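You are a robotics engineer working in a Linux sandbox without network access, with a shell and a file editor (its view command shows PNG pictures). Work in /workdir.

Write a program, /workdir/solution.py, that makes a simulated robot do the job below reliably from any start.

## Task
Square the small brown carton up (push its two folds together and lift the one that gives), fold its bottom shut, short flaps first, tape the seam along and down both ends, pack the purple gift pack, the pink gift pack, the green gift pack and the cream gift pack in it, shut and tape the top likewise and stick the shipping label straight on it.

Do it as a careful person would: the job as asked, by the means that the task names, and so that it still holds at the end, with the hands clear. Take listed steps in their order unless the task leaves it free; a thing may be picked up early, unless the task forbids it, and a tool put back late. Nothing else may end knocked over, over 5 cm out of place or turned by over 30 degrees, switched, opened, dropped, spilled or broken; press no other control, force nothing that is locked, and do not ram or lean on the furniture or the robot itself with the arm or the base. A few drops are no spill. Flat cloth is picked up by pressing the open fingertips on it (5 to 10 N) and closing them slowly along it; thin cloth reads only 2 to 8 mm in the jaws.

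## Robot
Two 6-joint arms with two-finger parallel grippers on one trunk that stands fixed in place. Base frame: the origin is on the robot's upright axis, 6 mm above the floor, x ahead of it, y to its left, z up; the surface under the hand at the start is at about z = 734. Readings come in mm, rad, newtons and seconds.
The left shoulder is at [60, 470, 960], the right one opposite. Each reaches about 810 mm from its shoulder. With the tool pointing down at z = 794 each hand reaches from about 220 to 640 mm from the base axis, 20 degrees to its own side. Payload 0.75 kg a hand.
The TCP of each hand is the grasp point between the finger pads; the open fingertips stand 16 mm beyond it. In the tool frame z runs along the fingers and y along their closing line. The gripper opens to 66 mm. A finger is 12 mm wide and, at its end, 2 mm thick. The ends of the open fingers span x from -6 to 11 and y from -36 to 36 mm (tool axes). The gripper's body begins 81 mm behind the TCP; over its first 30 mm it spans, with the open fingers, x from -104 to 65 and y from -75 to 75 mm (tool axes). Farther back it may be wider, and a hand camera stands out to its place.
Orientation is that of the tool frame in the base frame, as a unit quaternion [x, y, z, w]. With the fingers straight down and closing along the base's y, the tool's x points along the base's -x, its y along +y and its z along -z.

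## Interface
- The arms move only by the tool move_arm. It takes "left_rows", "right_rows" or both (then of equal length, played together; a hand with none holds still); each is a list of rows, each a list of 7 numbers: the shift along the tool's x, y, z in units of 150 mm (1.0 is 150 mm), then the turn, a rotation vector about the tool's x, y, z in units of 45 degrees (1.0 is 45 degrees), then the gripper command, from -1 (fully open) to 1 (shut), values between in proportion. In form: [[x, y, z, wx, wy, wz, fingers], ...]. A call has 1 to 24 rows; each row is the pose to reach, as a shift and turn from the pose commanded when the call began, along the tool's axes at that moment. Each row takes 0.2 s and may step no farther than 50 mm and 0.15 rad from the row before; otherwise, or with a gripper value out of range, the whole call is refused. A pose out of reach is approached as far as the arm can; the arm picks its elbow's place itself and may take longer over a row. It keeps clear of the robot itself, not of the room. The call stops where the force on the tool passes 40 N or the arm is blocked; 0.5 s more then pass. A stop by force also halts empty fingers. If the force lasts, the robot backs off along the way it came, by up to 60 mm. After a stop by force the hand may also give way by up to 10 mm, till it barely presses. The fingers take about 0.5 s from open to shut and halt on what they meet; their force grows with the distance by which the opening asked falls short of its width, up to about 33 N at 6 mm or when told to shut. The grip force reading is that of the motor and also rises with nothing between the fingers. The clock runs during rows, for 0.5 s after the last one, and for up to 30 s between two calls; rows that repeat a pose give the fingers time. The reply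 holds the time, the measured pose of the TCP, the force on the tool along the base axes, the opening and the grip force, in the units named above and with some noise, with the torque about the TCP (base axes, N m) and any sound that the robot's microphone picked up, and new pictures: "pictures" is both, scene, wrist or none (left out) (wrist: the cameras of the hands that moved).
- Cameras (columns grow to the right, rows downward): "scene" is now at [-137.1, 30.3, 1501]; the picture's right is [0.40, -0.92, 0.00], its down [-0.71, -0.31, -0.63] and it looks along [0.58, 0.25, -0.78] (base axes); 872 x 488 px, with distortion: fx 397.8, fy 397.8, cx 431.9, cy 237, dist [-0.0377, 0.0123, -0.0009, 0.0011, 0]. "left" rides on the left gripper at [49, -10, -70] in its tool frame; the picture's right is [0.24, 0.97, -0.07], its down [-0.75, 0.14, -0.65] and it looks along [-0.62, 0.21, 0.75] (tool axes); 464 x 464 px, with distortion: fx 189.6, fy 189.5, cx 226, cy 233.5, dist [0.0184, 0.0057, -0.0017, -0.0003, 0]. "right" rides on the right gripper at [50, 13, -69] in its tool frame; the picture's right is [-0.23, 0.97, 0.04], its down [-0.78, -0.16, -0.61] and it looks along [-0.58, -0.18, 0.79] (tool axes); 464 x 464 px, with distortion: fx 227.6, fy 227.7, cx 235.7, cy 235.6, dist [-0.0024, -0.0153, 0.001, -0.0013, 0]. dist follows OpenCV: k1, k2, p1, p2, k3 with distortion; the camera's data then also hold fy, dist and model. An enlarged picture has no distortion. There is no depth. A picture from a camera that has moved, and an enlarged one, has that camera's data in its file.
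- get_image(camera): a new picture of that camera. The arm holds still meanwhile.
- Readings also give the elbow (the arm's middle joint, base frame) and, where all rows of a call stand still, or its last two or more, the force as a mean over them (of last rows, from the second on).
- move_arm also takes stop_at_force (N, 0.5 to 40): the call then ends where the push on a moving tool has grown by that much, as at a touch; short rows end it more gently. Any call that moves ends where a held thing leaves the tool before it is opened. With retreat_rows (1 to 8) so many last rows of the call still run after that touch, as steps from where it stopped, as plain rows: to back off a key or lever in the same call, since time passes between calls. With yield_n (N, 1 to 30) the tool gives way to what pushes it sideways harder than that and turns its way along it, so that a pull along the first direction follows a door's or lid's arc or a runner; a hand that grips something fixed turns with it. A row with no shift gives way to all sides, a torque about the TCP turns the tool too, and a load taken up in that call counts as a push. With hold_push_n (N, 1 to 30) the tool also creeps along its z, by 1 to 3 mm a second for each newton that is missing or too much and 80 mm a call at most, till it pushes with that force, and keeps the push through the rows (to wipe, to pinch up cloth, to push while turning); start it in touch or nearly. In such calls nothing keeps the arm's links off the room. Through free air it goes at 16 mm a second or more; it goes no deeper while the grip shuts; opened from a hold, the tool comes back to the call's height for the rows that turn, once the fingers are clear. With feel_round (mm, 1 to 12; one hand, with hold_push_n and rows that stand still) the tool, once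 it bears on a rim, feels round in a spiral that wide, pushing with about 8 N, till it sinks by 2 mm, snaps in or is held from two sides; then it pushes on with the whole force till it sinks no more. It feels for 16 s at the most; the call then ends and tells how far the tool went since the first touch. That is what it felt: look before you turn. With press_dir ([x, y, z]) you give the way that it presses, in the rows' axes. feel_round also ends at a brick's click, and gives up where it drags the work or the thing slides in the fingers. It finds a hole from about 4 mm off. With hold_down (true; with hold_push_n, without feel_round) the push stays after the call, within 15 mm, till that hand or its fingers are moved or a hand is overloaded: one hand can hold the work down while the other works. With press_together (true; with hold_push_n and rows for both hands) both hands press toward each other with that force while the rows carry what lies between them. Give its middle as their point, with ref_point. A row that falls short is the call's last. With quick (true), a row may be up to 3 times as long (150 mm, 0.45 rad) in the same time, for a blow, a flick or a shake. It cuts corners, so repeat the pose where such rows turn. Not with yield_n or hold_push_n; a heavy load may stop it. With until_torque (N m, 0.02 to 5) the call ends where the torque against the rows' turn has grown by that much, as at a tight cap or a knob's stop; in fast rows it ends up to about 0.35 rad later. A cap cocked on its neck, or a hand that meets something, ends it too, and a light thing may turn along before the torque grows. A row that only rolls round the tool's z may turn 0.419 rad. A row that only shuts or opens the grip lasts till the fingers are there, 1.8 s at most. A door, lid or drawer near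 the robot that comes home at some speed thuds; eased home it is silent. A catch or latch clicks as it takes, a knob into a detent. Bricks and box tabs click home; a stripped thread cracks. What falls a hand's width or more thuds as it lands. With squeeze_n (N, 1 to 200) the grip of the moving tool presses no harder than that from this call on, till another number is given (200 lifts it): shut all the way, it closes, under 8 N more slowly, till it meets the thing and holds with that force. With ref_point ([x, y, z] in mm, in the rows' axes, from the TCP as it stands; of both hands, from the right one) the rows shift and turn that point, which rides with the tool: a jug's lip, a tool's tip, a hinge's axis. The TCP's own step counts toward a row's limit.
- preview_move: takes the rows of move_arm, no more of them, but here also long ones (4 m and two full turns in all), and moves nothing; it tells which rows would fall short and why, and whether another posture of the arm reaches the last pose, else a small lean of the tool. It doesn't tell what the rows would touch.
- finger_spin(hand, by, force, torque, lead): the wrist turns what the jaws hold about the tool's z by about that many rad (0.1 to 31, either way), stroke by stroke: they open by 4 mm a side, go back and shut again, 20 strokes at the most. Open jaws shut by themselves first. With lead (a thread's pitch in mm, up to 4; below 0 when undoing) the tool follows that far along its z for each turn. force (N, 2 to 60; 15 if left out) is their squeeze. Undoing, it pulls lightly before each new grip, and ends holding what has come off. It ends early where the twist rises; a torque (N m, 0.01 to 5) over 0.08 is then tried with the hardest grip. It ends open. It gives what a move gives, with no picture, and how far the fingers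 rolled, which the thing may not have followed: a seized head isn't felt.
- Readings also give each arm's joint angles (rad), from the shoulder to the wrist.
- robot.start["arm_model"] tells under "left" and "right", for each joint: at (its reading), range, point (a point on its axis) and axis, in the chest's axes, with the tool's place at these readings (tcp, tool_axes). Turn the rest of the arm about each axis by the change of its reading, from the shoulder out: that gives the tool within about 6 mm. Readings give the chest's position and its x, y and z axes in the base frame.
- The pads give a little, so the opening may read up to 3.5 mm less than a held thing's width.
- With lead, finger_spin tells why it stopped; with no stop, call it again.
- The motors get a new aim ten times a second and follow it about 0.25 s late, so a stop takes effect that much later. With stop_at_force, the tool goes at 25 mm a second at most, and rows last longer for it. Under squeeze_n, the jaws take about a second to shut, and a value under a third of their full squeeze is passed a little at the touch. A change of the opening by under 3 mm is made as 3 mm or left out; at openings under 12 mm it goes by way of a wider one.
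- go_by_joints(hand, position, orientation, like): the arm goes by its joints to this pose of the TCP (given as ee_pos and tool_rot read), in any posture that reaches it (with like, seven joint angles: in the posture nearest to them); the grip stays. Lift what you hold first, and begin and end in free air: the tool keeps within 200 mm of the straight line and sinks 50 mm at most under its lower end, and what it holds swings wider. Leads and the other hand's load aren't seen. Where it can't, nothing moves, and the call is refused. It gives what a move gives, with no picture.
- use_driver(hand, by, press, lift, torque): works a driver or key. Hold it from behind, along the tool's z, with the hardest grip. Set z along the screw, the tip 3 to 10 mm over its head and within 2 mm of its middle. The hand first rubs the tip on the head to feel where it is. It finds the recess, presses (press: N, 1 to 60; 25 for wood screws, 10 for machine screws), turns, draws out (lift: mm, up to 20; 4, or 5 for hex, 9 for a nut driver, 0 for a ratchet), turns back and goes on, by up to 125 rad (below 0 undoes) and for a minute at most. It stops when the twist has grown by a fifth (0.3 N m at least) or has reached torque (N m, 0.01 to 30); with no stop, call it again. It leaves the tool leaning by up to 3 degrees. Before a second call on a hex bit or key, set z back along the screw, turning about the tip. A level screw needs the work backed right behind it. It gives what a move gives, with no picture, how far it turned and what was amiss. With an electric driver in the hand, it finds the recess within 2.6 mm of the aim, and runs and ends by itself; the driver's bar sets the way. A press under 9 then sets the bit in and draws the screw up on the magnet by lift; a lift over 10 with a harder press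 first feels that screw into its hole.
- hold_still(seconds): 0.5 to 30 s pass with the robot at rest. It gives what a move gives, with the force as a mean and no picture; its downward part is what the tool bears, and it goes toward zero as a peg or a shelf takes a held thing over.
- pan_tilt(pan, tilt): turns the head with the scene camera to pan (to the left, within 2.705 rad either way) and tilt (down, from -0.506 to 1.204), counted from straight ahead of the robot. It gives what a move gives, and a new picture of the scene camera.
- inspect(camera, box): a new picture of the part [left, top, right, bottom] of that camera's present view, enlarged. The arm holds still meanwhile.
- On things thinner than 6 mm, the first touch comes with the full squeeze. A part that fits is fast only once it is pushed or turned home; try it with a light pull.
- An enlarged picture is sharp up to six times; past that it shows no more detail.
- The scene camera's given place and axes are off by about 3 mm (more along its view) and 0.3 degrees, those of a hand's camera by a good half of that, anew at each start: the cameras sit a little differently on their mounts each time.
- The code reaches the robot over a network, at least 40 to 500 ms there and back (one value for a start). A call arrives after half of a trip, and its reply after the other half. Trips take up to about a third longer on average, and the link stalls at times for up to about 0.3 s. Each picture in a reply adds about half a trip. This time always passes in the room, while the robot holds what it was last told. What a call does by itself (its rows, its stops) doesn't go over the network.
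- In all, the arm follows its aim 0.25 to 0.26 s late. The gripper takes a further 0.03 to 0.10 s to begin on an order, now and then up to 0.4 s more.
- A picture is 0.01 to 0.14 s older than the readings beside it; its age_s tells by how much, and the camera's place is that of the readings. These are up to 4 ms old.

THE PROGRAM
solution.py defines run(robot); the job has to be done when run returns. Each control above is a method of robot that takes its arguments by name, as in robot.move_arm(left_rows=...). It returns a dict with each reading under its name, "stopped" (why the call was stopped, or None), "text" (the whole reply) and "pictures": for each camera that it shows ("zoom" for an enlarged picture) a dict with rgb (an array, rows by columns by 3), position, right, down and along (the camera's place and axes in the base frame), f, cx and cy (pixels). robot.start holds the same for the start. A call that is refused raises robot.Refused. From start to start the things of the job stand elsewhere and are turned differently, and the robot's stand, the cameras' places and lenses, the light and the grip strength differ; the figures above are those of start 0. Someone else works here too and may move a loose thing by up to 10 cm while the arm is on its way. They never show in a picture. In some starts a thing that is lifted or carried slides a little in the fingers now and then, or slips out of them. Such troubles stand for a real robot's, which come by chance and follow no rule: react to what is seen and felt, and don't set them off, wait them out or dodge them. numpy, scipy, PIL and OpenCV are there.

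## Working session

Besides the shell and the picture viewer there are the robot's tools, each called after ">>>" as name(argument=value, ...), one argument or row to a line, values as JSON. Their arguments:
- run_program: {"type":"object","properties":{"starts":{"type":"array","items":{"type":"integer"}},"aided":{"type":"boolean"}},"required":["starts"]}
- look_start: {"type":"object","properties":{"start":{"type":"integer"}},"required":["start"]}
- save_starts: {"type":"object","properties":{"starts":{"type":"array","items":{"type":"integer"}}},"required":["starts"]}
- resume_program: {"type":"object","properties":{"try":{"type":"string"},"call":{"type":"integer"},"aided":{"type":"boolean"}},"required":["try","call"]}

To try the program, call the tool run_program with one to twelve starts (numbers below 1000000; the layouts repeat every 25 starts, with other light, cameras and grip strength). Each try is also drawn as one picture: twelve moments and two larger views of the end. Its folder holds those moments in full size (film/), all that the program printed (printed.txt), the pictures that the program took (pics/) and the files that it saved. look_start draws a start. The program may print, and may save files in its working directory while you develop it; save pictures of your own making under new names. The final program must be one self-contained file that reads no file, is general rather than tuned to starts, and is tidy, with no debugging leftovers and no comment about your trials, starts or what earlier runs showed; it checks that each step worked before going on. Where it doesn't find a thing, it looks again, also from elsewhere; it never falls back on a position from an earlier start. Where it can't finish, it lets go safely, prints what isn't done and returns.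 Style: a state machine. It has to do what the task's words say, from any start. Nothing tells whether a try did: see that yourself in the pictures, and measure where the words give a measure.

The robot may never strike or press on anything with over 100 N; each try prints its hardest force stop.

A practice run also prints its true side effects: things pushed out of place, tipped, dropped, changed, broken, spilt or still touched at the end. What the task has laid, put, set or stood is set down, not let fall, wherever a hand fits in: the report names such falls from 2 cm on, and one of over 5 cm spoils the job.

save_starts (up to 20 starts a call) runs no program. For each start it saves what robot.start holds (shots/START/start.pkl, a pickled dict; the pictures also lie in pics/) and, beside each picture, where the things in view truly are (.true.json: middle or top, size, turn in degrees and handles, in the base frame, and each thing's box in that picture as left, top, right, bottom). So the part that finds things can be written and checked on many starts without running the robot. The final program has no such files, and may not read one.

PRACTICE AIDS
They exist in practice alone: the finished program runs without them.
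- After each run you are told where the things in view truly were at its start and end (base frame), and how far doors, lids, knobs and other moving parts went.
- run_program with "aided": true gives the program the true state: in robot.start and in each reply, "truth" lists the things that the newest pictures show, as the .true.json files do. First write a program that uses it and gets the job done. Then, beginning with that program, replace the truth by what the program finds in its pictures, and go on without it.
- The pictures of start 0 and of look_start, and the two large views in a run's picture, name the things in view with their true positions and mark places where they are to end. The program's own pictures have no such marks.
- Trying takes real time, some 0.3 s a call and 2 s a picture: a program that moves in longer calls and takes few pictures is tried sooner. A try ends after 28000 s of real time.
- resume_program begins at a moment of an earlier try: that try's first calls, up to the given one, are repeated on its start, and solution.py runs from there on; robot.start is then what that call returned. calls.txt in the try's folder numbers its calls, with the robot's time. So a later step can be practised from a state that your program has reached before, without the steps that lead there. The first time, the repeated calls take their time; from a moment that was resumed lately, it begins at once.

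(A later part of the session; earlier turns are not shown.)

```bash
cd /workdir && cat src/a_geometry.py src/b_arms.py
```

```text
import collections
import contextlib
import copy
import itertools
import math
import re
from dataclasses import dataclass, replace

import cv2
import numpy as np
from scipy import ndimage
from scipy.spatial.transform import Rotation

X, Y, Z = np.eye(3)
OPEN, SHUT = -1.0, 1.0
TIP = np.array([2.0, 0.0, 16.0])
CORNERS = np.array([(*corner, 1.0) for corner in itertools.product((-1, 1), repeat=3)])


# ---------------------------------------------------------------- geometry

def vec(*values):
    return np.array(values, float)


def unit(v):
    v = np.asarray(v, float)
    return v / np.linalg.norm(v, axis=-1, keepdims=True)


def cos(degrees):
    return math.cos(math.radians(degrees))


def sin(degrees):
    return math.sin(math.radians(degrees))


def heading(v):
    return math.degrees(math.atan2(v[1], v[0]))


def wrapped(angle, period=360.0):
    return (angle + period / 2) % period - period / 2


def turn(axis, degrees):
    return from_rotvec(unit(axis) * math.radians(degrees))


def from_rotvec(v):
    return cv2.Rodrigues(np.asarray(v, float))[0]


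def rotvec(matrix):
    return Rotation.from_matrix(matrix).as_rotvec()


def aim(z, x=None, y=None):
    """Axes with the given z, and with x or y as near as can be to the given one."""
    z = unit(z)
    if x is None:
        x = np.cross(y, z)
    x = unit(x - z * (z @ x))
    return np.column_stack([x, np.cross(z, x), z])


class Pose:
    """A frame: its origin p (mm) and its axes, the columns of R."""

    def __init__(self, p=(0, 0, 0), R=None):
        self.p = np.array(p, float)
        self.R = np.eye(3) if R is None else np.array(R, float)

    @staticmethod
    def placing(local, at, R):
        """The frame with axes R whose point `local` lies at `at`."""
        return Pose(at - R @ np.asarray(local, float), R)

    def __matmul__(self, other):
        if isinstance(other, Pose):
            return Pose(self.p + self.R @ other.p, self.R @ other.R)
        return np.asarray(other, float) @ self.R.T + self.p

    @property
    def yaw(self):
        return heading(self.R[:, 0])

    def inverse(self):
        return Pose(-self.R.T @ self.p, self.R.T)

    def shifted(self, by):
        return Pose(self.p + by, self.R)

    def turned(self, axis, degrees, about=None):
        about = self.p if about is None else about
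        R = turn(axis, degrees)
        return Pose(about + R @ (self.p - about), R @ self.R)

    def toward(self, other, part):
        return Pose(self.p + part * (other.p - self.p),
                    self.R @ from_rotvec(part * rotvec(self.R.T @ other.R)))

    def gap(self, other):
        """Distance (mm) and angle (rad) to another frame."""
        return np.linalg.norm(other.p - self.p), np.linalg.norm(rotvec(self.R.T @ other.R))


def level(x, y, z, yaw=0.0):
    return Pose((x, y, z), turn(Z, yaw))


def block(pose, size):
    """A cuboid, as the 3 x 4 matrix that maps the cube from -1 to 1 onto it."""
    return np.column_stack([pose.R * np.asarray(size) / 2, pose.p])


def box(xs, ys, zs):
    """The cuboid that spans these ranges."""
    spans = np.array([xs, ys, zs], float)
    return block(Pose(spans.mean(1)), np.abs(spans[:, 1] - spans[:, 0]))


def wire(points):
    """A line through the points, as cuboids with no thickness."""
    points = np.asarray(points, float)
    return [np.column_stack([(b - a) / 2, 0 * a, 0 * a, (a + b) / 2]) for a, b in zip(points, points[1:])]


def loop(points):
    return wire([*points, points[0]])


def circle(centre, radius, count):
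    return np.array([vec(*centre) + radius * turn(Z, 360 * k / count)[:, 0] for k in range(count)])


def moved(pose, blocks):
    blocks = pose.R @ np.reshape(blocks, (-1, 3, 4))
    blocks[..., 3] += pose.p
    return list(blocks)


def lattice(blocks, spacing=25.0):
    """Points all through some cuboids."""
    points = []
    for solid in blocks:
        cuts = [np.linspace(-1, 1, math.ceil(2 * half / spacing) + 1) for half in np.linalg.norm(solid[:, :3], axis=0)]
        points.append(np.array(list(itertools.product(*cuts, [1.0]))) @ solid.T)
    return np.concatenate(points)


def distances(points, blocks):
    """For each cuboid, the distance of the nearest point; below zero if one is inside."""
    blocks = np.asarray(blocks)
    halves = np.linalg.norm(blocks[:, None, :, :3], axis=2)
    beyond = np.abs((points - blocks[:, None, :, 3]) @ blocks[:, :, :3]) / halves - halves
    return (np.linalg.norm(np.maximum(beyond, 0), axis=2) + np.minimum(beyond.max(2), 0)).min(1)


def between(ways, mm, rad):
    """Fill in lists of poses, in step with each other, so that no step is longer than given."""
    tracks = {key: [] for key in ways}
    for legs in zip(*(zip(way, way[1:]) for way in ways.values())):
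        count = max(1, math.ceil((np.array([a.gap(b) for a, b in legs]) / (mm, rad)).max()))
        for track, (a, b) in zip(tracks.values(), legs):
            track += [a.toward(b, (k + 1) / count) for k in range(count)]
    return tracks

# ---------------------------------------------------------------- arms

class Trouble(Exception):
    """A step did not work."""


class Arm:
    """One arm: its kinematics, the zero errors and the lag of its joints, and its commanded pose."""

    UPPER, FORE, HAND, CROOK = 305.8, 300.0, 199.7, 0.1959
    LOW = vec(-3.05, -1.81, 0.22, -3.05, -1.83, -3.05)
    HIGH = vec(3.05, 1.22, 3.10, 3.05, 2.19, 3.05)
    LAG = vec(0.004, 0.001, 0.001, 0.004, 0.005, 0.004)
    SOFT = vec(0.0, 5.5, 3.0, 15.0, 10.0, 40.0) * 1e-6
    PARKED = vec(0, -0.45, 1.95, 0, 1.64, 0)
    BODY = [box((-35, 20), (-75, 75), (-105, -81)), box((20, 64), (-24, 24), (-105, -67)),
            box((-110, -35), (-22, 22), (-134, -92)), box((-30, 30), (-30, 30), (-228, -105))]
    BODY_POINTS = lattice(BODY)
    FINGER_EDGE = np.array([(13.7, 43.7, -4), (10.1, 33.6, 16), (0.3, 33.1, 16), (-16.3, 37.7, -30)])

    def __init__(self, side, reply):
        self.side = side
        sign = -1.0 if side == "left" else 1.0
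        self.signs = vec(sign, 1, 1, sign, 1, sign)
        self.shoulder = vec(60, -470 * sign, 960)
        self.zero = np.zeros(6)
        self.camera_offset = np.zeros(3)
        self.grip, self.load, self.held = OPEN, 0.0, []
        self.read(reply)
        self.command = self.goal = self.reading
        self.astray = False

    def read(self, reply):
        quaternion = reply[self.side + "_tool_rot"]
        self.reading = Pose(reply[self.side + "_ee_pos"], Rotation.from_quat(quaternion).as_matrix())
        self.motors = self.solve(self.reading, np.delete(reply[self.side + "_joint angles"], 2))
        self.force = np.array(reply[self.side + "_force"])
        self.width, self.squeeze = reply[self.side + "_width"], reply[self.side + "_finger_force"]

    @property
    def joints(self):
        return self.motors + self.zero

    @property
    def pose(self):
        return self.forward(self.joints)

    def chain(self, joints):
        """The frames of the upper arm, the forearm, the wrist and the tool."""
        q = joints * self.signs
        waist = from_rotvec(Z * q[0])
        upper = Pose(self.shoulder, waist @ from_rotvec(Y * (q[1] + self.CROOK)))
        fore = Pose(upper @ (0, 0, self.UPPER), waist @ from_rotvec(Y * (q[1] + q[2])) @ from_rotvec(Z * q[3]))
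        wrist = fore @ Pose((0, 0, self.FORE), from_rotvec(Y * q[4]))
        return upper, fore, wrist, wrist @ Pose((0, 0, self.HAND), from_rotvec(Z * q[5]))

    def forward(self, joints):
        return self.chain(joints)[-1]

    def finger_blocks(self):
        steps = (((-12, 18), 11, 14), ((-34, -12), 19, 34), ((-77, -34), 30, 54))
        inner = self.width / 2 + 1
        return moved(self.pose, [box((-x, x), (k * inner, k * (inner + y)), zs) for zs, x, y in steps for k in (1, -1)])

    def blocks(self):
        """Cuboids that hold the whole arm."""
        upper, fore, _, tool = self.chain(self.joints)
        half = self.width / 2
        hand = [box((-10, 18), (-half - 14, half + 14), (-8, 22)), box((-30, 30), (-half - 36, half + 36), (-81, -8))]
        hand += [solid * np.r_[1 + 6 / np.linalg.norm(solid[:, :3], axis=0), 1] for solid in self.BODY]
        return [*moved(upper, box((-55, 55), (-50, 50), (-130, 345))),
                *moved(fore, box((-42, 42), (-48, 48), (-40, 325))), *moved(tool, hand)]

    def points(self, width):
        """Points of the hand and of what it holds, in the tool's frame."""
        rims = ((0, 2, 16), (10, 2, 16), (-8, 12, -5), (14, 12, -5), (-17, 22, -30), (20, 22, -30), (0, 36, -60))
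        fingers = [(x, side * (width / 2 + y), z) for x, y, z in rims for side in (1, -1)]
        return np.concatenate([self.BODY_POINTS, fingers, *([lattice(self.held)] if self.held else [])])

    def droop(self, joints):
        """How far the joints sag under the arm's weight and its load, and how far friction holds them back."""
        upper, fore, wrist, tool = self.chain(joints)
        axes = np.array([Z, upper.R[:, 1], upper.R[:, 1], fore.R[:, 2], fore.R[:, 1], tool.R[:, 2]])
        origins = np.array([upper.p, upper.p, fore.p, wrist.p, wrist.p, wrist.p])

        def levers(point):
            return np.cross(axes, point - origins)[:, 2] * self.signs * self.SOFT

        own = (4.5 * levers(wrist.p) + 3.6 * levers(tool.p)) * vec(1, 1, 0.8, 0.2, 0.2, 0)
        held = self.load * levers(tool @ (-60, 0, 20))
        return 0.85 * own + held, self.LAG + 0.9 * np.abs(own) + 0.25 * np.abs(held)

    def postures(self, pose):
        """The joint angles for a pose, with the wrist bent either way."""
        w = pose.p - self.HAND * pose.R[:, 2] - self.shoulder
        a, b = self.UPPER, self.FORE
        bend = math.acos(np.clip((w @ w - a * a - b * b) / (2 * a * b), -1, 1))
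        lean = math.atan2(math.hypot(w[0], w[1]), w[2]) - math.atan2(b * math.sin(bend), a + b * math.cos(bend))
        base = [math.atan2(w[1], w[0]), lean - self.CROOK, bend + self.CROOK]
        M = (from_rotvec(Z * base[0]) @ from_rotvec(Y * (lean + bend))).T @ pose.R
        wrist = vec(math.atan2(M[1, 2], M[0, 2]), math.acos(np.clip(M[2, 2], -1, 1)), math.atan2(M[2, 1], -M[2, 0]))
        flipped = wrapped(vec(wrist[0] + math.pi, -wrist[1], wrist[2] + math.pi), 2 * math.pi)
        return [np.r_[base, q] * self.signs for q in (wrist, flipped)]

    def solve(self, pose, near):
        """The joint angles for a pose, in the posture nearest to `near`."""
        both = [near + wrapped(q - near, 2 * math.pi) for q in self.postures(pose)]
        return min(both, key=lambda q: np.abs(q - near).sum())

    def leeway(self, way, joints, straight=0.15):
        """How far (rad) the joints stay from their ends, and the wrist from straight, on a way that begins so."""
        track = [joints]
        for pose in between({self: way}, 40.0, 0.15)[self]:
            track.append(self.solve(pose, track[-1]))
        track = np.array(track) - self.zero
        jerk = np.abs(np.diff(track, axis=0)).max(initial=0.0)
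        bend = track[:, 2].min() + self.zero[2] - self.LOW[2] - 0.08
        return min((track - self.LOW).min(), (self.HIGH - track).min(), np.abs(track[:, 4]).min() - straight, 1.0 - jerk, bend)

    def commands(self, poses, start=None):
        """Poses to command so that the lagging joints pass through the given ones."""
        q = self.solve(start or self.pose, self.joints)
        lead = self.solve(self.command, self.motors) + self.zero - q
        out = []
        for pose in poses:
            step = self.solve(pose, q) - q
            q = q + step
            sag, lag = self.droop(q)
            full = sag + np.sign(step) * lag
            lead = sag + (lead - sag) * np.exp(-np.abs(step).max() / 0.08)
            span = np.where((full - lead) * step > 0, 0.004, 0.05)
            lead = lead + (full - lead) * (1 - np.exp(-np.abs(step) / span))
            out.append(self.forward(q - self.zero + lead))
        return out

    def rows(self, commands, grips):
        back = self.command.inverse()
        steps = [back @ pose for pose in commands]
        return [[*(s.p / 150).tolist(), *(rotvec(s.R) / (math.pi / 4)).tolist(), float(g)] for s, g in zip(steps, grips)]

    def halted(self, on_line, commands):
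        """Work out what is commanded after a stop; but for a stop on a row's line, that is only roughly known."""
        self.command = self.reading
        self.astray |= not on_line
        if on_line and len(commands) > 1:
            along = commands[-1].p - commands[-2].p
            part = (self.reading.p - commands[-1].p) @ along / max(along @ along, 1e-6)
            self.command = commands[-1].shifted(part * along)


def opening(width):
    """The gripper command for this many millimetres."""
    return 1 - width / 33


class Rig:
    """The robot's controls, in terms of poses in the base frame. `obstacles()` gives cuboids to keep clear of."""

    PLATFORM = box((-100, 178), (-800, 800), (780, 833))

    def __init__(self, robot, obstacles):
        self.robot, self.obstacles = robot, obstacles
        self.arms = self.left, self.right = Arm("left", robot.start), Arm("right", robot.start)
        self.heard = ""

    def call(self, name, **arguments):
        try:
            reply = getattr(self.robot, name)(**arguments)
        except self.robot.Refused as refusal:
            raise Trouble(f"the robot refused: {refusal}") from refusal
        if "left_ee_pos" in reply:
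            for arm in self.arms:
                arm.read(reply)
        self.heard += "".join(re.findall("heard:.*", reply["text"]))
        return reply

    def move(self, ways, mm=35.0, rad=0.12, grip=None, onward=False, **options):
        """Move arms through their lists of poses, in step. True if a stop that was asked for ended it.

        With `onward` a way begins at the last goal and not where the arm is, so a push is kept up."""
        ways = {arm: [arm.goal if onward else arm.pose, *(way if isinstance(way, list) else [way])] for arm, way in ways.items()}
        for arm, way in ways.items():
            arm.goal, arm.grip = way[-1], arm.grip if grip is None else grip
        return self.play({arm: arm.commands(track, ways[arm][0]) for arm, track in between(ways, mm, rad).items()}, **options)

    def play(self, commands, ease=None, **options):
        """Send commanded poses as rows, split so that no row and no call is too long. `ease` is the grip at the end."""
        tracks = between({arm: [arm.command, *poses] for arm, poses in commands.items()}, 45.0, 0.14)
        while any(tracks.values()):
            grips = {arm: np.linspace(arm.grip, arm.grip if ease is None else ease, len(track) + 1)[1:25]
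                     for arm, track in tracks.items()}
            rows = {arm.side + "_rows": arm.rows(track[:24], grips[arm]) for arm, track in tracks.items()}
            reply = self.call("move_arm", **rows, **options)
            why = reply["stopped"] or "".join(re.findall(".*out of reach.*", reply["text"]))
            done = int(next(iter(re.findall(r"row (\d+)", why)), 24))
            for arm in self.arms:
                sent = [arm.command, *tracks.get(arm, [])[:done]]
                arm.command, arm.grip = sent[-1], grips.get(arm, [arm.grip])[:done][-1]
                arm.astray |= f"{arm.side} hand out of reach" in reply["text"]
                if reply["stopped"]:
                    arm.halted("row's line" in why, sent)
            if "row's line" in why:
                return True
            if why and not ("left the tool" in why and not any(arm.held for arm in tracks)):
                raise Trouble(why.split(";")[0])
            tracks = {arm: track[done - bool(why):] for arm, track in tracks.items()}
        return False

    def settle(self, goals, within=1.5):
        """Correct what is left between the arms and their goals."""
        for _ in range(2):
            off = {arm: goal for arm, goal in goals.items() if arm.pose.gap(goal)[0] > within}
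            if off:
                self.move(off)

    def fingers(self, arms, grip, **options):
        for arm in arms:
            arm.grip = grip
        self.play({arm: [arm.command] * 3 for arm in arms}, **options)

    def touch(self, arm, by):
        """Go slowly until the tool meets something firm. True if it did."""
        return self.move({arm: arm.pose.shifted(by)}, mm=3.0, stop_at_force=10.0)

    def press(self, arm, newtons):
        """Lean down on what the hand touches."""
        for _ in range(6):
            missing = newtons - arm.force[2]
            if missing > 2:
                self.play({arm: [arm.command.shifted(-Z * min(8, missing / 1.3) * k / 3) for k in (1, 2, 3)]})

    def clearance(self, arm, poses, obstacles, width):
        """How far the hand stays from each obstacle on its way through the poses."""
        points = arm.points(width)
        return np.min([distances(pose @ points, obstacles) for pose in [poses[0], *between({arm: poses}, 30.0, 0.2)[arm]]], axis=0)

    def travel(self, arm, joints):
        """Go by the joints, on the shortest of a few routes that keeps clear of everything.

        Rows cannot steer a nearly straight wrist, so the arm swings across such stretches where it can."""
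        start = arm.joints
        obstacles = [*self.obstacles(), *(self.right if arm is self.left else self.left).blocks()]

        def drawn_back(q, part):
            return np.r_[q[:3] + part * (arm.PARKED[:3] - q[:3]), q[3:]]

        def room(route):
            return self.clearance(arm, [arm.forward(q) for q in route], obstacles, arm.width)

        wanted = np.minimum(np.minimum(room([start]), room([joints])) - 2, 30)
        routes = []
        for a, b in sorted(itertools.product((0, 0.3, 0.6, 1), repeat=2), key=sum):
            stops = [start, drawn_back(start, a), drawn_back(joints, b), joints]
            route = [q for p, r in zip(stops, stops[1:]) for q in np.linspace(p, r, math.ceil(np.abs(r - p).max() / 0.09) + 1)[1:]]
            routes.append(((room(route or [joints]) - wanted).min(), route))
            if routes[-1][0] >= 0:
                break
        for straight, leg in itertools.groupby(max(routes, key=lambda r: r[0])[1], lambda q: abs(q[4]) < 0.3):
            leg = list(leg)
            if straight:
                with contextlib.suppress(Trouble):
                    self.swing(arm, leg[-1])
                    continue
            self.play({arm: arm.commands([arm.forward(q) for q in leg])})
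        if np.abs(arm.joints - joints).max() > 0.5:
            self.swing(arm, joints)
        elif arm.astray:
            with contextlib.suppress(Trouble):
                self.swing(arm, joints)

    def swing(self, arm, joints):
        """Let the robot take the arm into this posture; after that the commanded pose is known for sure."""
        pose = arm.forward(joints - arm.zero)
        reply = self.call("go_by_joints", hand=arm.side, position=pose.p.tolist(),
                          orientation=Rotation.from_matrix(pose.R).as_quat().tolist(),
                          like=np.insert(joints - arm.zero, 2, 0.0).tolist())
        arm.command, arm.astray = arm.reading if reply["stopped"] else pose, False

    def begin(self, arm, *ways, ample=0.25):
        """Travel to the beginning of the way that suits the arm best, the earlier the better, and give that way.

        Leeway beyond `ample` counts for nothing."""
        options = [(way, q, arm.leeway(way, q), 0.003 * rank + 0.04 * ample * np.abs(q - arm.joints).sum())
                   for rank, way in enumerate(ways) for q in arm.postures(way[0])]
        options = [option for option in options if option[2] > 0]
        if not options:
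            raise Trouble(f"the {arm.side} hand does not reach there")
        way, joints, _, _ = max(options, key=lambda option: min(option[2], ample) - option[3])
        self.travel(arm, joints)
        return way

    def park(self, *arms):
        for arm in arms:
            if arm.astray or np.abs(arm.joints - arm.PARKED).max() > 0.1:
                self.travel(arm, arm.PARKED)
```

```bash
cd /workdir && cat src/c_vision.py src/d_things.py
```

```text
# ---------------------------------------------------------------- pictures

class View:
    """A picture and the camera that took it. `screens` are cuboids that may hide things from it."""

    OPPONENT = np.array([[0.33, 0.34, 0.33], [1.5, -1.5, 0.0], [0.5, 0.5, -1.0]], np.float32)

    def __init__(self, picture, correction=Pose(), screens=()):
        axes = np.column_stack([picture["right"], picture["down"], picture["along"]])
        self.frame = correction @ Pose(picture["position"], axes)
        self.focal = vec(picture["f"], picture.get("fy", picture["f"]))
        self.centre = vec(picture["cx"], picture["cy"])
        self.dist = np.array(picture.get("dist", np.zeros(5)), float)
        self.tones = np.log(picture["rgb"].astype(np.float32) + 12) @ self.OPPONENT.T
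        self.size = vec(*self.tones.shape[1::-1])
        self.screens = moved(self.frame.inverse(), screens)

    def behind(self, blocks):
        """This view with more screens."""
        screened = copy.copy(self)
        screened.screens = [*self.screens, *moved(self.frame.inverse(), blocks)]
        return screened

    def unprinted(self, point):
        """This view without the thin dark lines on things as far away as the point."""
        plain = copy.copy(self)
        patch = np.ones((2 * math.ceil(self.scale(point) + 0.5) + 1,) * 2, np.uint8)
        colours = cv2.GaussianBlur(self.tones, (0, 0), 0.7) @ np.linalg.inv(self.OPPONENT.T)
        plain.tones = cv2.morphologyEx(colours, cv2.MORPH_CLOSE, patch) @ self.OPPONENT.T
        return plain

    def unshaded(self):
        """This view with hues alone, without light and dark."""
        plain = copy.copy(self)
        plain.tones = self.tones * np.float32([0, 1, 1])
        return plain

    def pixels(self, points):
        seen = (points - self.frame.p) @ self.frame.R
        x, y = (np.clip(seen[..., k] / np.maximum(seen[..., 2], 1.0), -1.6, 1.6) for k in (0, 1))
        k1, k2, p1, p2, k3 = self.dist
        r = x * x + y * y
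        gain = 1 + r * (k1 + r * (k2 + r * k3))
        bent = [x * gain + 2 * p1 * x * y + p2 * (r + 2 * x * x), y * gain + 2 * p2 * x * y + p1 * (r + 2 * y * y)]
        return np.stack(bent, -1) * self.focal + self.centre

    def holds(self, pixels):
        return np.all((pixels > 4) & (pixels < self.size - 5), axis=-1)

    def scale(self, points):
        """Pixels to a millimetre at these points."""
        return self.focal[0] / np.maximum((points - self.frame.p) @ self.frame.R[:, 2], 1.0)

    def at(self, pixels, image=None):
        image = self.tones if image is None else image
        flat = pixels.reshape(-1, 2).astype(np.float32)
        padded = np.resize(flat, (len(flat) // 1024 + 1, 1024, 2))
        values = cv2.remap(image, padded, None, cv2.INTER_LINEAR, borderMode=cv2.BORDER_REPLICATE)
        return values.reshape(-1, *image.shape[2:])[:len(flat)].reshape(pixels.shape[:-1] + image.shape[2:])

    def sees(self, points, blocks=()):
        """Which points lie in the picture with nothing in front of them."""
        free = self.holds(self.pixels(points))
        for solid in [*blocks, *moved(self.frame, self.screens)]:
            halves = np.linalg.norm(solid[:, :3], axis=0)
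            if halves.min() > 0:
                back, bound = solid[:, :3] / halves ** 2, 1 - 0.4 / halves
                start, ray = (points - solid[:, 3]) @ back, (self.frame.p - points) @ back + 1e-9
                ends = np.stack([(-bound - start) / ray, (bound - start) / ray])
                free &= np.maximum(ends.min(0).max(-1), 0) > np.minimum(ends.max(0).min(-1), 1)
        return free

    def hidden(self):
        """An image that is 1 where a screen stands."""
        image = np.zeros(self.tones.shape[:2], np.float32)
        for solid in moved(self.frame, self.screens):
            corners = CORNERS @ solid.T
            if ((corners - self.frame.p) @ self.frame.R[:, 2]).min() > 0:
                cv2.fillConvexPoly(image, cv2.convexHull(self.pixels(corners).astype(np.int32)), 1.0)
        return image

    def strips(self, segments, count):
        """Pixels along each segment, and the step of one millimetre across it."""
        ends = self.pixels(segments)
        run = ends[..., 1, :] - ends[..., 0, :] + 1e-6
        parts = (np.arange(count)[:, None] + 0.5) / count
        across = unit(run)[..., ::-1] * (1, -1) * self.scale(segments.mean(-2))[..., None]
        return ends[..., :1, :] + parts * run[..., None, :], across

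    def contrast(self, segments, blurred, width):
        """From 0 to 1: how plainly the picture has an edge along each segment."""
        along, across = self.strips(segments, 3)
        side = width * across[..., None, :]
        step = np.linalg.norm((self.at(along + side, blurred) - self.at(along - side, blurred)).mean(-2), axis=-1)
        return step / (step + 0.12) * self.holds(along[..., 1, :])

    def edges(self, segments, reach):
        """For each segment the edge within `reach` mm: its pixel, the way across it and its strength."""
        along, across = self.strips(segments, 16)
        offsets = np.linspace(-1, 1, 41) * (reach + 2 / np.linalg.norm(across, axis=-1, keepdims=True))
        profile = self.at(along[:, None] + offsets[:, :, None, None] * across[:, None, None]).mean(2)
        slope = np.linalg.norm(ndimage.gaussian_filter1d(profile, 2.0, axis=1, order=1, mode="nearest"), axis=-1)
        best = (slope * np.exp(-np.linspace(-1, 1, 41) ** 2)).argmax(1)
        rows = np.arange(len(best))
        for _ in range(4):
            near = np.clip(best[:, None] + (-1, 0, 1), 0, 40)
            best = near[rows, slope[rows[:, None], near].argmax(1)]
        step = 7 * slope[rows, best]
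        return along.mean(1) + offsets[rows, best, None] * across, across, step ** 2 / (step ** 2 + 0.05 ** 2)


class Outline:
    """The pieces of some cuboids' edges that a view shows."""

    def __init__(self, view, blocks, piece=24.0):
        owners, ends = [], []
        for index, solid in enumerate(blocks):
            halves = np.linalg.norm(solid[:, :3], axis=0)
            corners = ((-1, -1), (-1, 1), (1, -1), (1, 1)) if halves.min() > 0 else ((0, 0),)
            for axis in np.flatnonzero(halves > 3):
                cuts = np.linspace(-1, 1, max(1, round(2 * halves[axis] / piece)) + 1)
                pieces = [[(a, *corner), (b, *corner)] for a, b in zip(cuts, cuts[1:]) for corner in corners]
                ends.append(np.roll(pieces, axis, -1))
                owners += [index] * len(pieces)
        self.owners, self.ends = np.array(owners), np.insert(np.concatenate(ends), 3, 1.0, axis=-1)
        segments = self.of(blocks)
        seen = view.sees(segments.mean(1), blocks)
        sight = unit(segments.mean(1) - view.frame.p)
        seen &= np.abs((unit(segments[:, 1] - segments[:, 0]) * sight).sum(1)) < 0.95
        self.owners, self.ends = self.owners[seen], self.ends[seen]

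    def of(self, blocks):
        return np.einsum("kij,kej->kei", np.asarray(blocks)[self.owners], self.ends)


def grid(reach_x, reach_y, step):
    xs, ys = (np.arange(-round(r / step), round(r / step) + 1) * step for r in (reach_x, reach_y))
    return np.stack(np.broadcast_arrays(xs[:, None], ys, 0.0), -1).reshape(-1, 3)


def search(view, shape, places, yaws, step, paint=()):
    """Where among the places, and how turned, a shape best matches a picture: the score and the frame.

    The score is that of its edges, times that of `paint`: pairs of the shape's points and an image of
    how well each pixel would suit them. What is hidden counts little."""
    middle = places.mean(0)
    blurred = cv2.GaussianBlur(view.tones, (0, 0), max(0.6, 0.35 * step * view.scale(middle)))
    shown = 1 - cv2.dilate(view.hidden(), None, iterations=round(step * view.scale(middle)))
    bare = copy.copy(view)
    bare.screens = []

    def mean(values, points):
        seen = view.at(view.pixels(points), shown)
        return (values * seen).mean(1) / (0.2 + 0.8 * seen.mean(1))

    best = []
    for yaw in yaws:
        frame, shifts, scores = level(*middle, yaw), places - middle, np.ones(len(places))
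        for points, image in paint:
            spots = frame @ points + shifts[:, None]
            scores *= mean(view.at(view.pixels(spots), image), spots)
        shifts, scores = (values[scores >= 0.4 * scores.max()] for values in (shifts, scores))
        segments = Outline(bare, moved(frame, shape), 40.0).of(moved(frame, shape)) + shifts[:, None, None]
        scores *= mean(view.contrast(segments, blurred, 0.7 * step), segments.mean(-2)) / (1 + 4 / segments.shape[1])
        best.append((scores.max(), frame.shifted(shifts[scores.argmax()])))
    return max(best, key=lambda found: found[0])


def fit(views, build, guess, spread, reaches=(7.0, 4.0, 2.0, 1.2), head_start=0.0):
    """Adjust the numbers that `build` turns into cuboids till their edges lie on those of the pictures.

    Gives the numbers and the share of the edges that were found."""
    guess, spread = np.array(guess, float), np.array(spread, float)
    numbers = guess + head_start
    for reach in reaches:
        blocks = build(numbers)
        outlines = [(view, Outline(view, blocks)) for view in views]
        found = [(view, line, *view.edges(line.of(blocks), reach)) for view, line in outlines if len(line.owners)]
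        if not found:
            return numbers, 0.0
        weights = np.concatenate([f[4] for f in found])

        def misses(trial):
            built = np.asarray(build(trial))
            return np.concatenate([((view.pixels(line.of(built)).mean(1) - spot) * across).sum(1) / (across ** 2).sum(1)
                                   for view, line, spot, across, _ in found])

        miss = misses(numbers)
        slopes = np.column_stack([(misses(numbers + nudge) - miss) / 0.01 for nudge in np.diag(0.01 * spread)])
        change = np.zeros(len(numbers))
        for _ in range(12):
            trust = weights / ((0.35 * reach) ** 2 + (miss + slopes @ change) ** 2)
            change = np.linalg.solve(slopes.T * trust @ slopes + np.eye(len(change)),
                                     (guess - numbers) / spread - slopes.T @ (trust * miss))
        numbers = numbers + change * spread
    return numbers, (weights * (np.abs(misses(numbers)) < reach)).sum() / (len(weights) + 3)


# ---------------------------------------------------------------- the things' shapes

@dataclass(frozen=True, eq=False)
class Carton:
    """The carton. Its frame lies amid the walls, y along the long ones, z toward the upper flaps.

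    `corner` is the angle between the walls; `upper` tells how far each flap of SIDES is folded in;
    `tape`, where there is some on the lid, how far it lies beside the seam and askew to it."""

    frame: Pose
    corner: float = 90.0
    upper: tuple = (0.0, 0.0, 0.0, 0.0)
    lower: float = 0.0
    tape: tuple = ()

    LONG, SHORT, CARD, FLAP, SLOT, LID = 240.0, 170.0, 3.5, 86.0, 6.0, 52.3
    SIDES = {"left": 47.0, "right": 47.0, "front": 50.5, "back": 50.5}

    @staticmethod
    def lying(base, corner):
        """The carton as it lies on its front wall; `base` is on the table under that wall's middle."""
        middle = vec(sin(corner), -cos(corner), 0) * Carton.SHORT / 2 + X * Carton.CARD
        return Carton(base @ Pose(R=aim(-X, y=Y)) @ Pose(middle), corner)

    @property
    def seam(self):
        """The frame amid the shut lid, x along the seam."""
        return self.frame @ level(0, 0, self.LID, -90)

    def folded(self, folds):
        return replace(self, upper=tuple(folds.get(index, fold) for index, fold in enumerate(self.upper)))

    def hinge(self, side):
        """The frame of an upper flap's crease: x along it, y inward, z up."""
        across = vec(sin(self.corner), -cos(self.corner), 0)
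        sign = 1 if side in ("right", "front") else -1
        if side in ("left", "right"):
            middle, inward = -sign * Y * self.LONG / 2, sign * vec(-across[1], across[0], 0)
        else:
            middle, inward = -sign * across * self.SHORT / 2, sign * X
        axes = np.column_stack([(inward[1], -inward[0], 0), inward, Z])
        return self.frame @ Pose(middle - inward * self.CARD / 2 + Z * self.SIDES[side], axes)

    def blocks(self):
        """Four upper flaps, four walls and four lower flaps, each in the order of SIDES, and the tape."""
        uppers, walls, lowers = [], [], []
        for (side, height), fold in zip(self.SIDES.items(), self.upper):
            crease = self.hinge(side)
            width = self.SHORT if side in ("left", "right") else self.LONG
            size, out = (width - self.SLOT, self.CARD, self.FLAP), Pose(Z * self.FLAP / 2)
            uppers.append(block(crease @ Pose(R=turn(X, -fold)) @ out, size))
            walls.append(block(crease @ Pose(-Z * height), (width, self.CARD, 2 * height)))
            lowers.append(block(crease @ Pose(-2 * Z * height, turn(X, 180 + self.lower)) @ out, size))
        tape = [block(self.seam @ level(0, self.tape[0], 0, self.tape[1]), (self.LONG + 8, 48, 5))] if self.tape else []
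        return uppers + walls + lowers + tape

    def on_flap(self, side, fold, out, along, tip, axes):
        """The hand with its point `tip` on a flap's outside, `out` mm from the crease; `axes` are in the crease's frame."""
        spot = (along, self.CARD / 2 + out * sin(fold) - self.CARD * cos(fold), out * cos(fold) + self.CARD * sin(fold))
        return self.hinge(side) @ Pose.placing(tip, spot, axes)

    def pinch(self, side, along, out, facing, lean=0.0, fold=0.0):
        """The hand with a flap between its fingers."""
        axes = aim(X * sin(lean) - Z * cos(lean), x=X * facing)
        return self.hinge(side) @ Pose(R=turn(X, -fold)) @ Pose.placing((0, 0, 16), (along, 0, out), axes)

    def pad(self, side, fold, out, along, facing, tilt, lean, width=4.0):
        """The hand with the pad of its outer finger on a flap."""
        axes = turn(X, -tilt) @ aim(X * sin(lean) - Z * cos(lean), x=X * facing)
        return self.on_flap(side, fold, out, along, (0, facing * width / 2, 16), axes)

    def fork(self, side, fold, out, along, facing, slope=None, swing=0.0):
        """The open hand with one finger on a flap; with no slope given, the other backs the wall under it."""
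        if slope is None:
            slope = min(75.0, math.degrees(math.acos((out * sin(fold) - self.CARD * cos(fold) + 7.5) / 67)))
        axes = aim(vec(0, sin(slope), -cos(slope)), x=X * facing) @ turn(Y, swing)
        return self.on_flap(side, fold, out, along, (2, -34 * facing, 16), axes)

    def poke(self, fold, out, along, slope):
        """The shut hand, slanting in from behind, with its tip on the back flap."""
        return self.on_flap("back", fold, out, along, (-4, 0, 16), aim(vec(0, sin(slope), -cos(slope)), x=Z))


@dataclass(frozen=True, eq=False)
class Pack:
    """A gift pack as it lies. `top` is the frame amid its upper face, x along it. The tones are counted from white."""

    top: Pose
    size: np.ndarray

    SIZE = vec(141, 48, 35)
    TONES = {"purple": (-0.42, 0.25, -0.34), "pink": (-0.32, 0.5, -0.03),
             "green": (-0.47, -0.49, 0.02), "cream": (-0.17, 0.08, 0.18)}

    @property
    def shape(self):
        return [block(Pose(-Z * self.size[2] / 2), self.size)]

    def blocks(self):
        return moved(self.top, self.shape)


class Gun:
    """The tape gun's shape. Its frame lies amid the roll: x away from the handle, z up as it lies."""

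    HEIGHT = 29.0
    ROLLER, RIM, HANDLE = vec(105.5, -60.5, 0), vec(105, -72, -27), vec(-75, -29, -1)
    SHAPE = [box((-189, -61), (-40, -18), (-15, 13)), *loop(circle((0, 0, 24), 54.0, 28)),
             *loop(circle((0, 0, 24), 37.7, 24)), *loop(circle(ROLLER + 25 * Z, 12.5, 8))]
    BULK = [box((-190, -60), (-41, -17), (-16, 16)), box((40, 105), (-60, -20), (-29, 26)), box((93, 118), (-73, -48), (-29, 26)),
            *(block(level(0, 0, 0, yaw), (108, 45, 58)) for yaw in (0, 45, 90, 135))]
    GRIP = Pose.placing((2, 0, 16), (-76, -29, -15), aim(X * sin(2) - Z * cos(2), y=-Y))
    RED = np.array([*circle((0, 0, 24), 24, 8), *[(x, -29, 15) for x in range(-180, -75, 14)]])


class Label:
    """The label on its feeder. Its frame lies amid the label, x along it and into the feeder."""

    HEIGHT, LENGTH, WIDTH = 75.0, 114.0, 76.0
    EDGE = loop(CORNERS[[0, 2, 6, 4], :3] * (LENGTH / 2, WIDTH / 2, 0))
    FEEDER = box((-24, 82), (-58.5, 58.5), (-HEIGHT, -1))
    WHITE = np.array([(x, y, 0) for x in (-45, -15, 15, 45) for y in (-30, 0, 30)])
    DARK = np.array([*[(x, y, 0) for x in (-5, 25, 55) for y in (-48, 48)], (70, -30, 0), (70, 0, 0), (70, 30, 0)])
```

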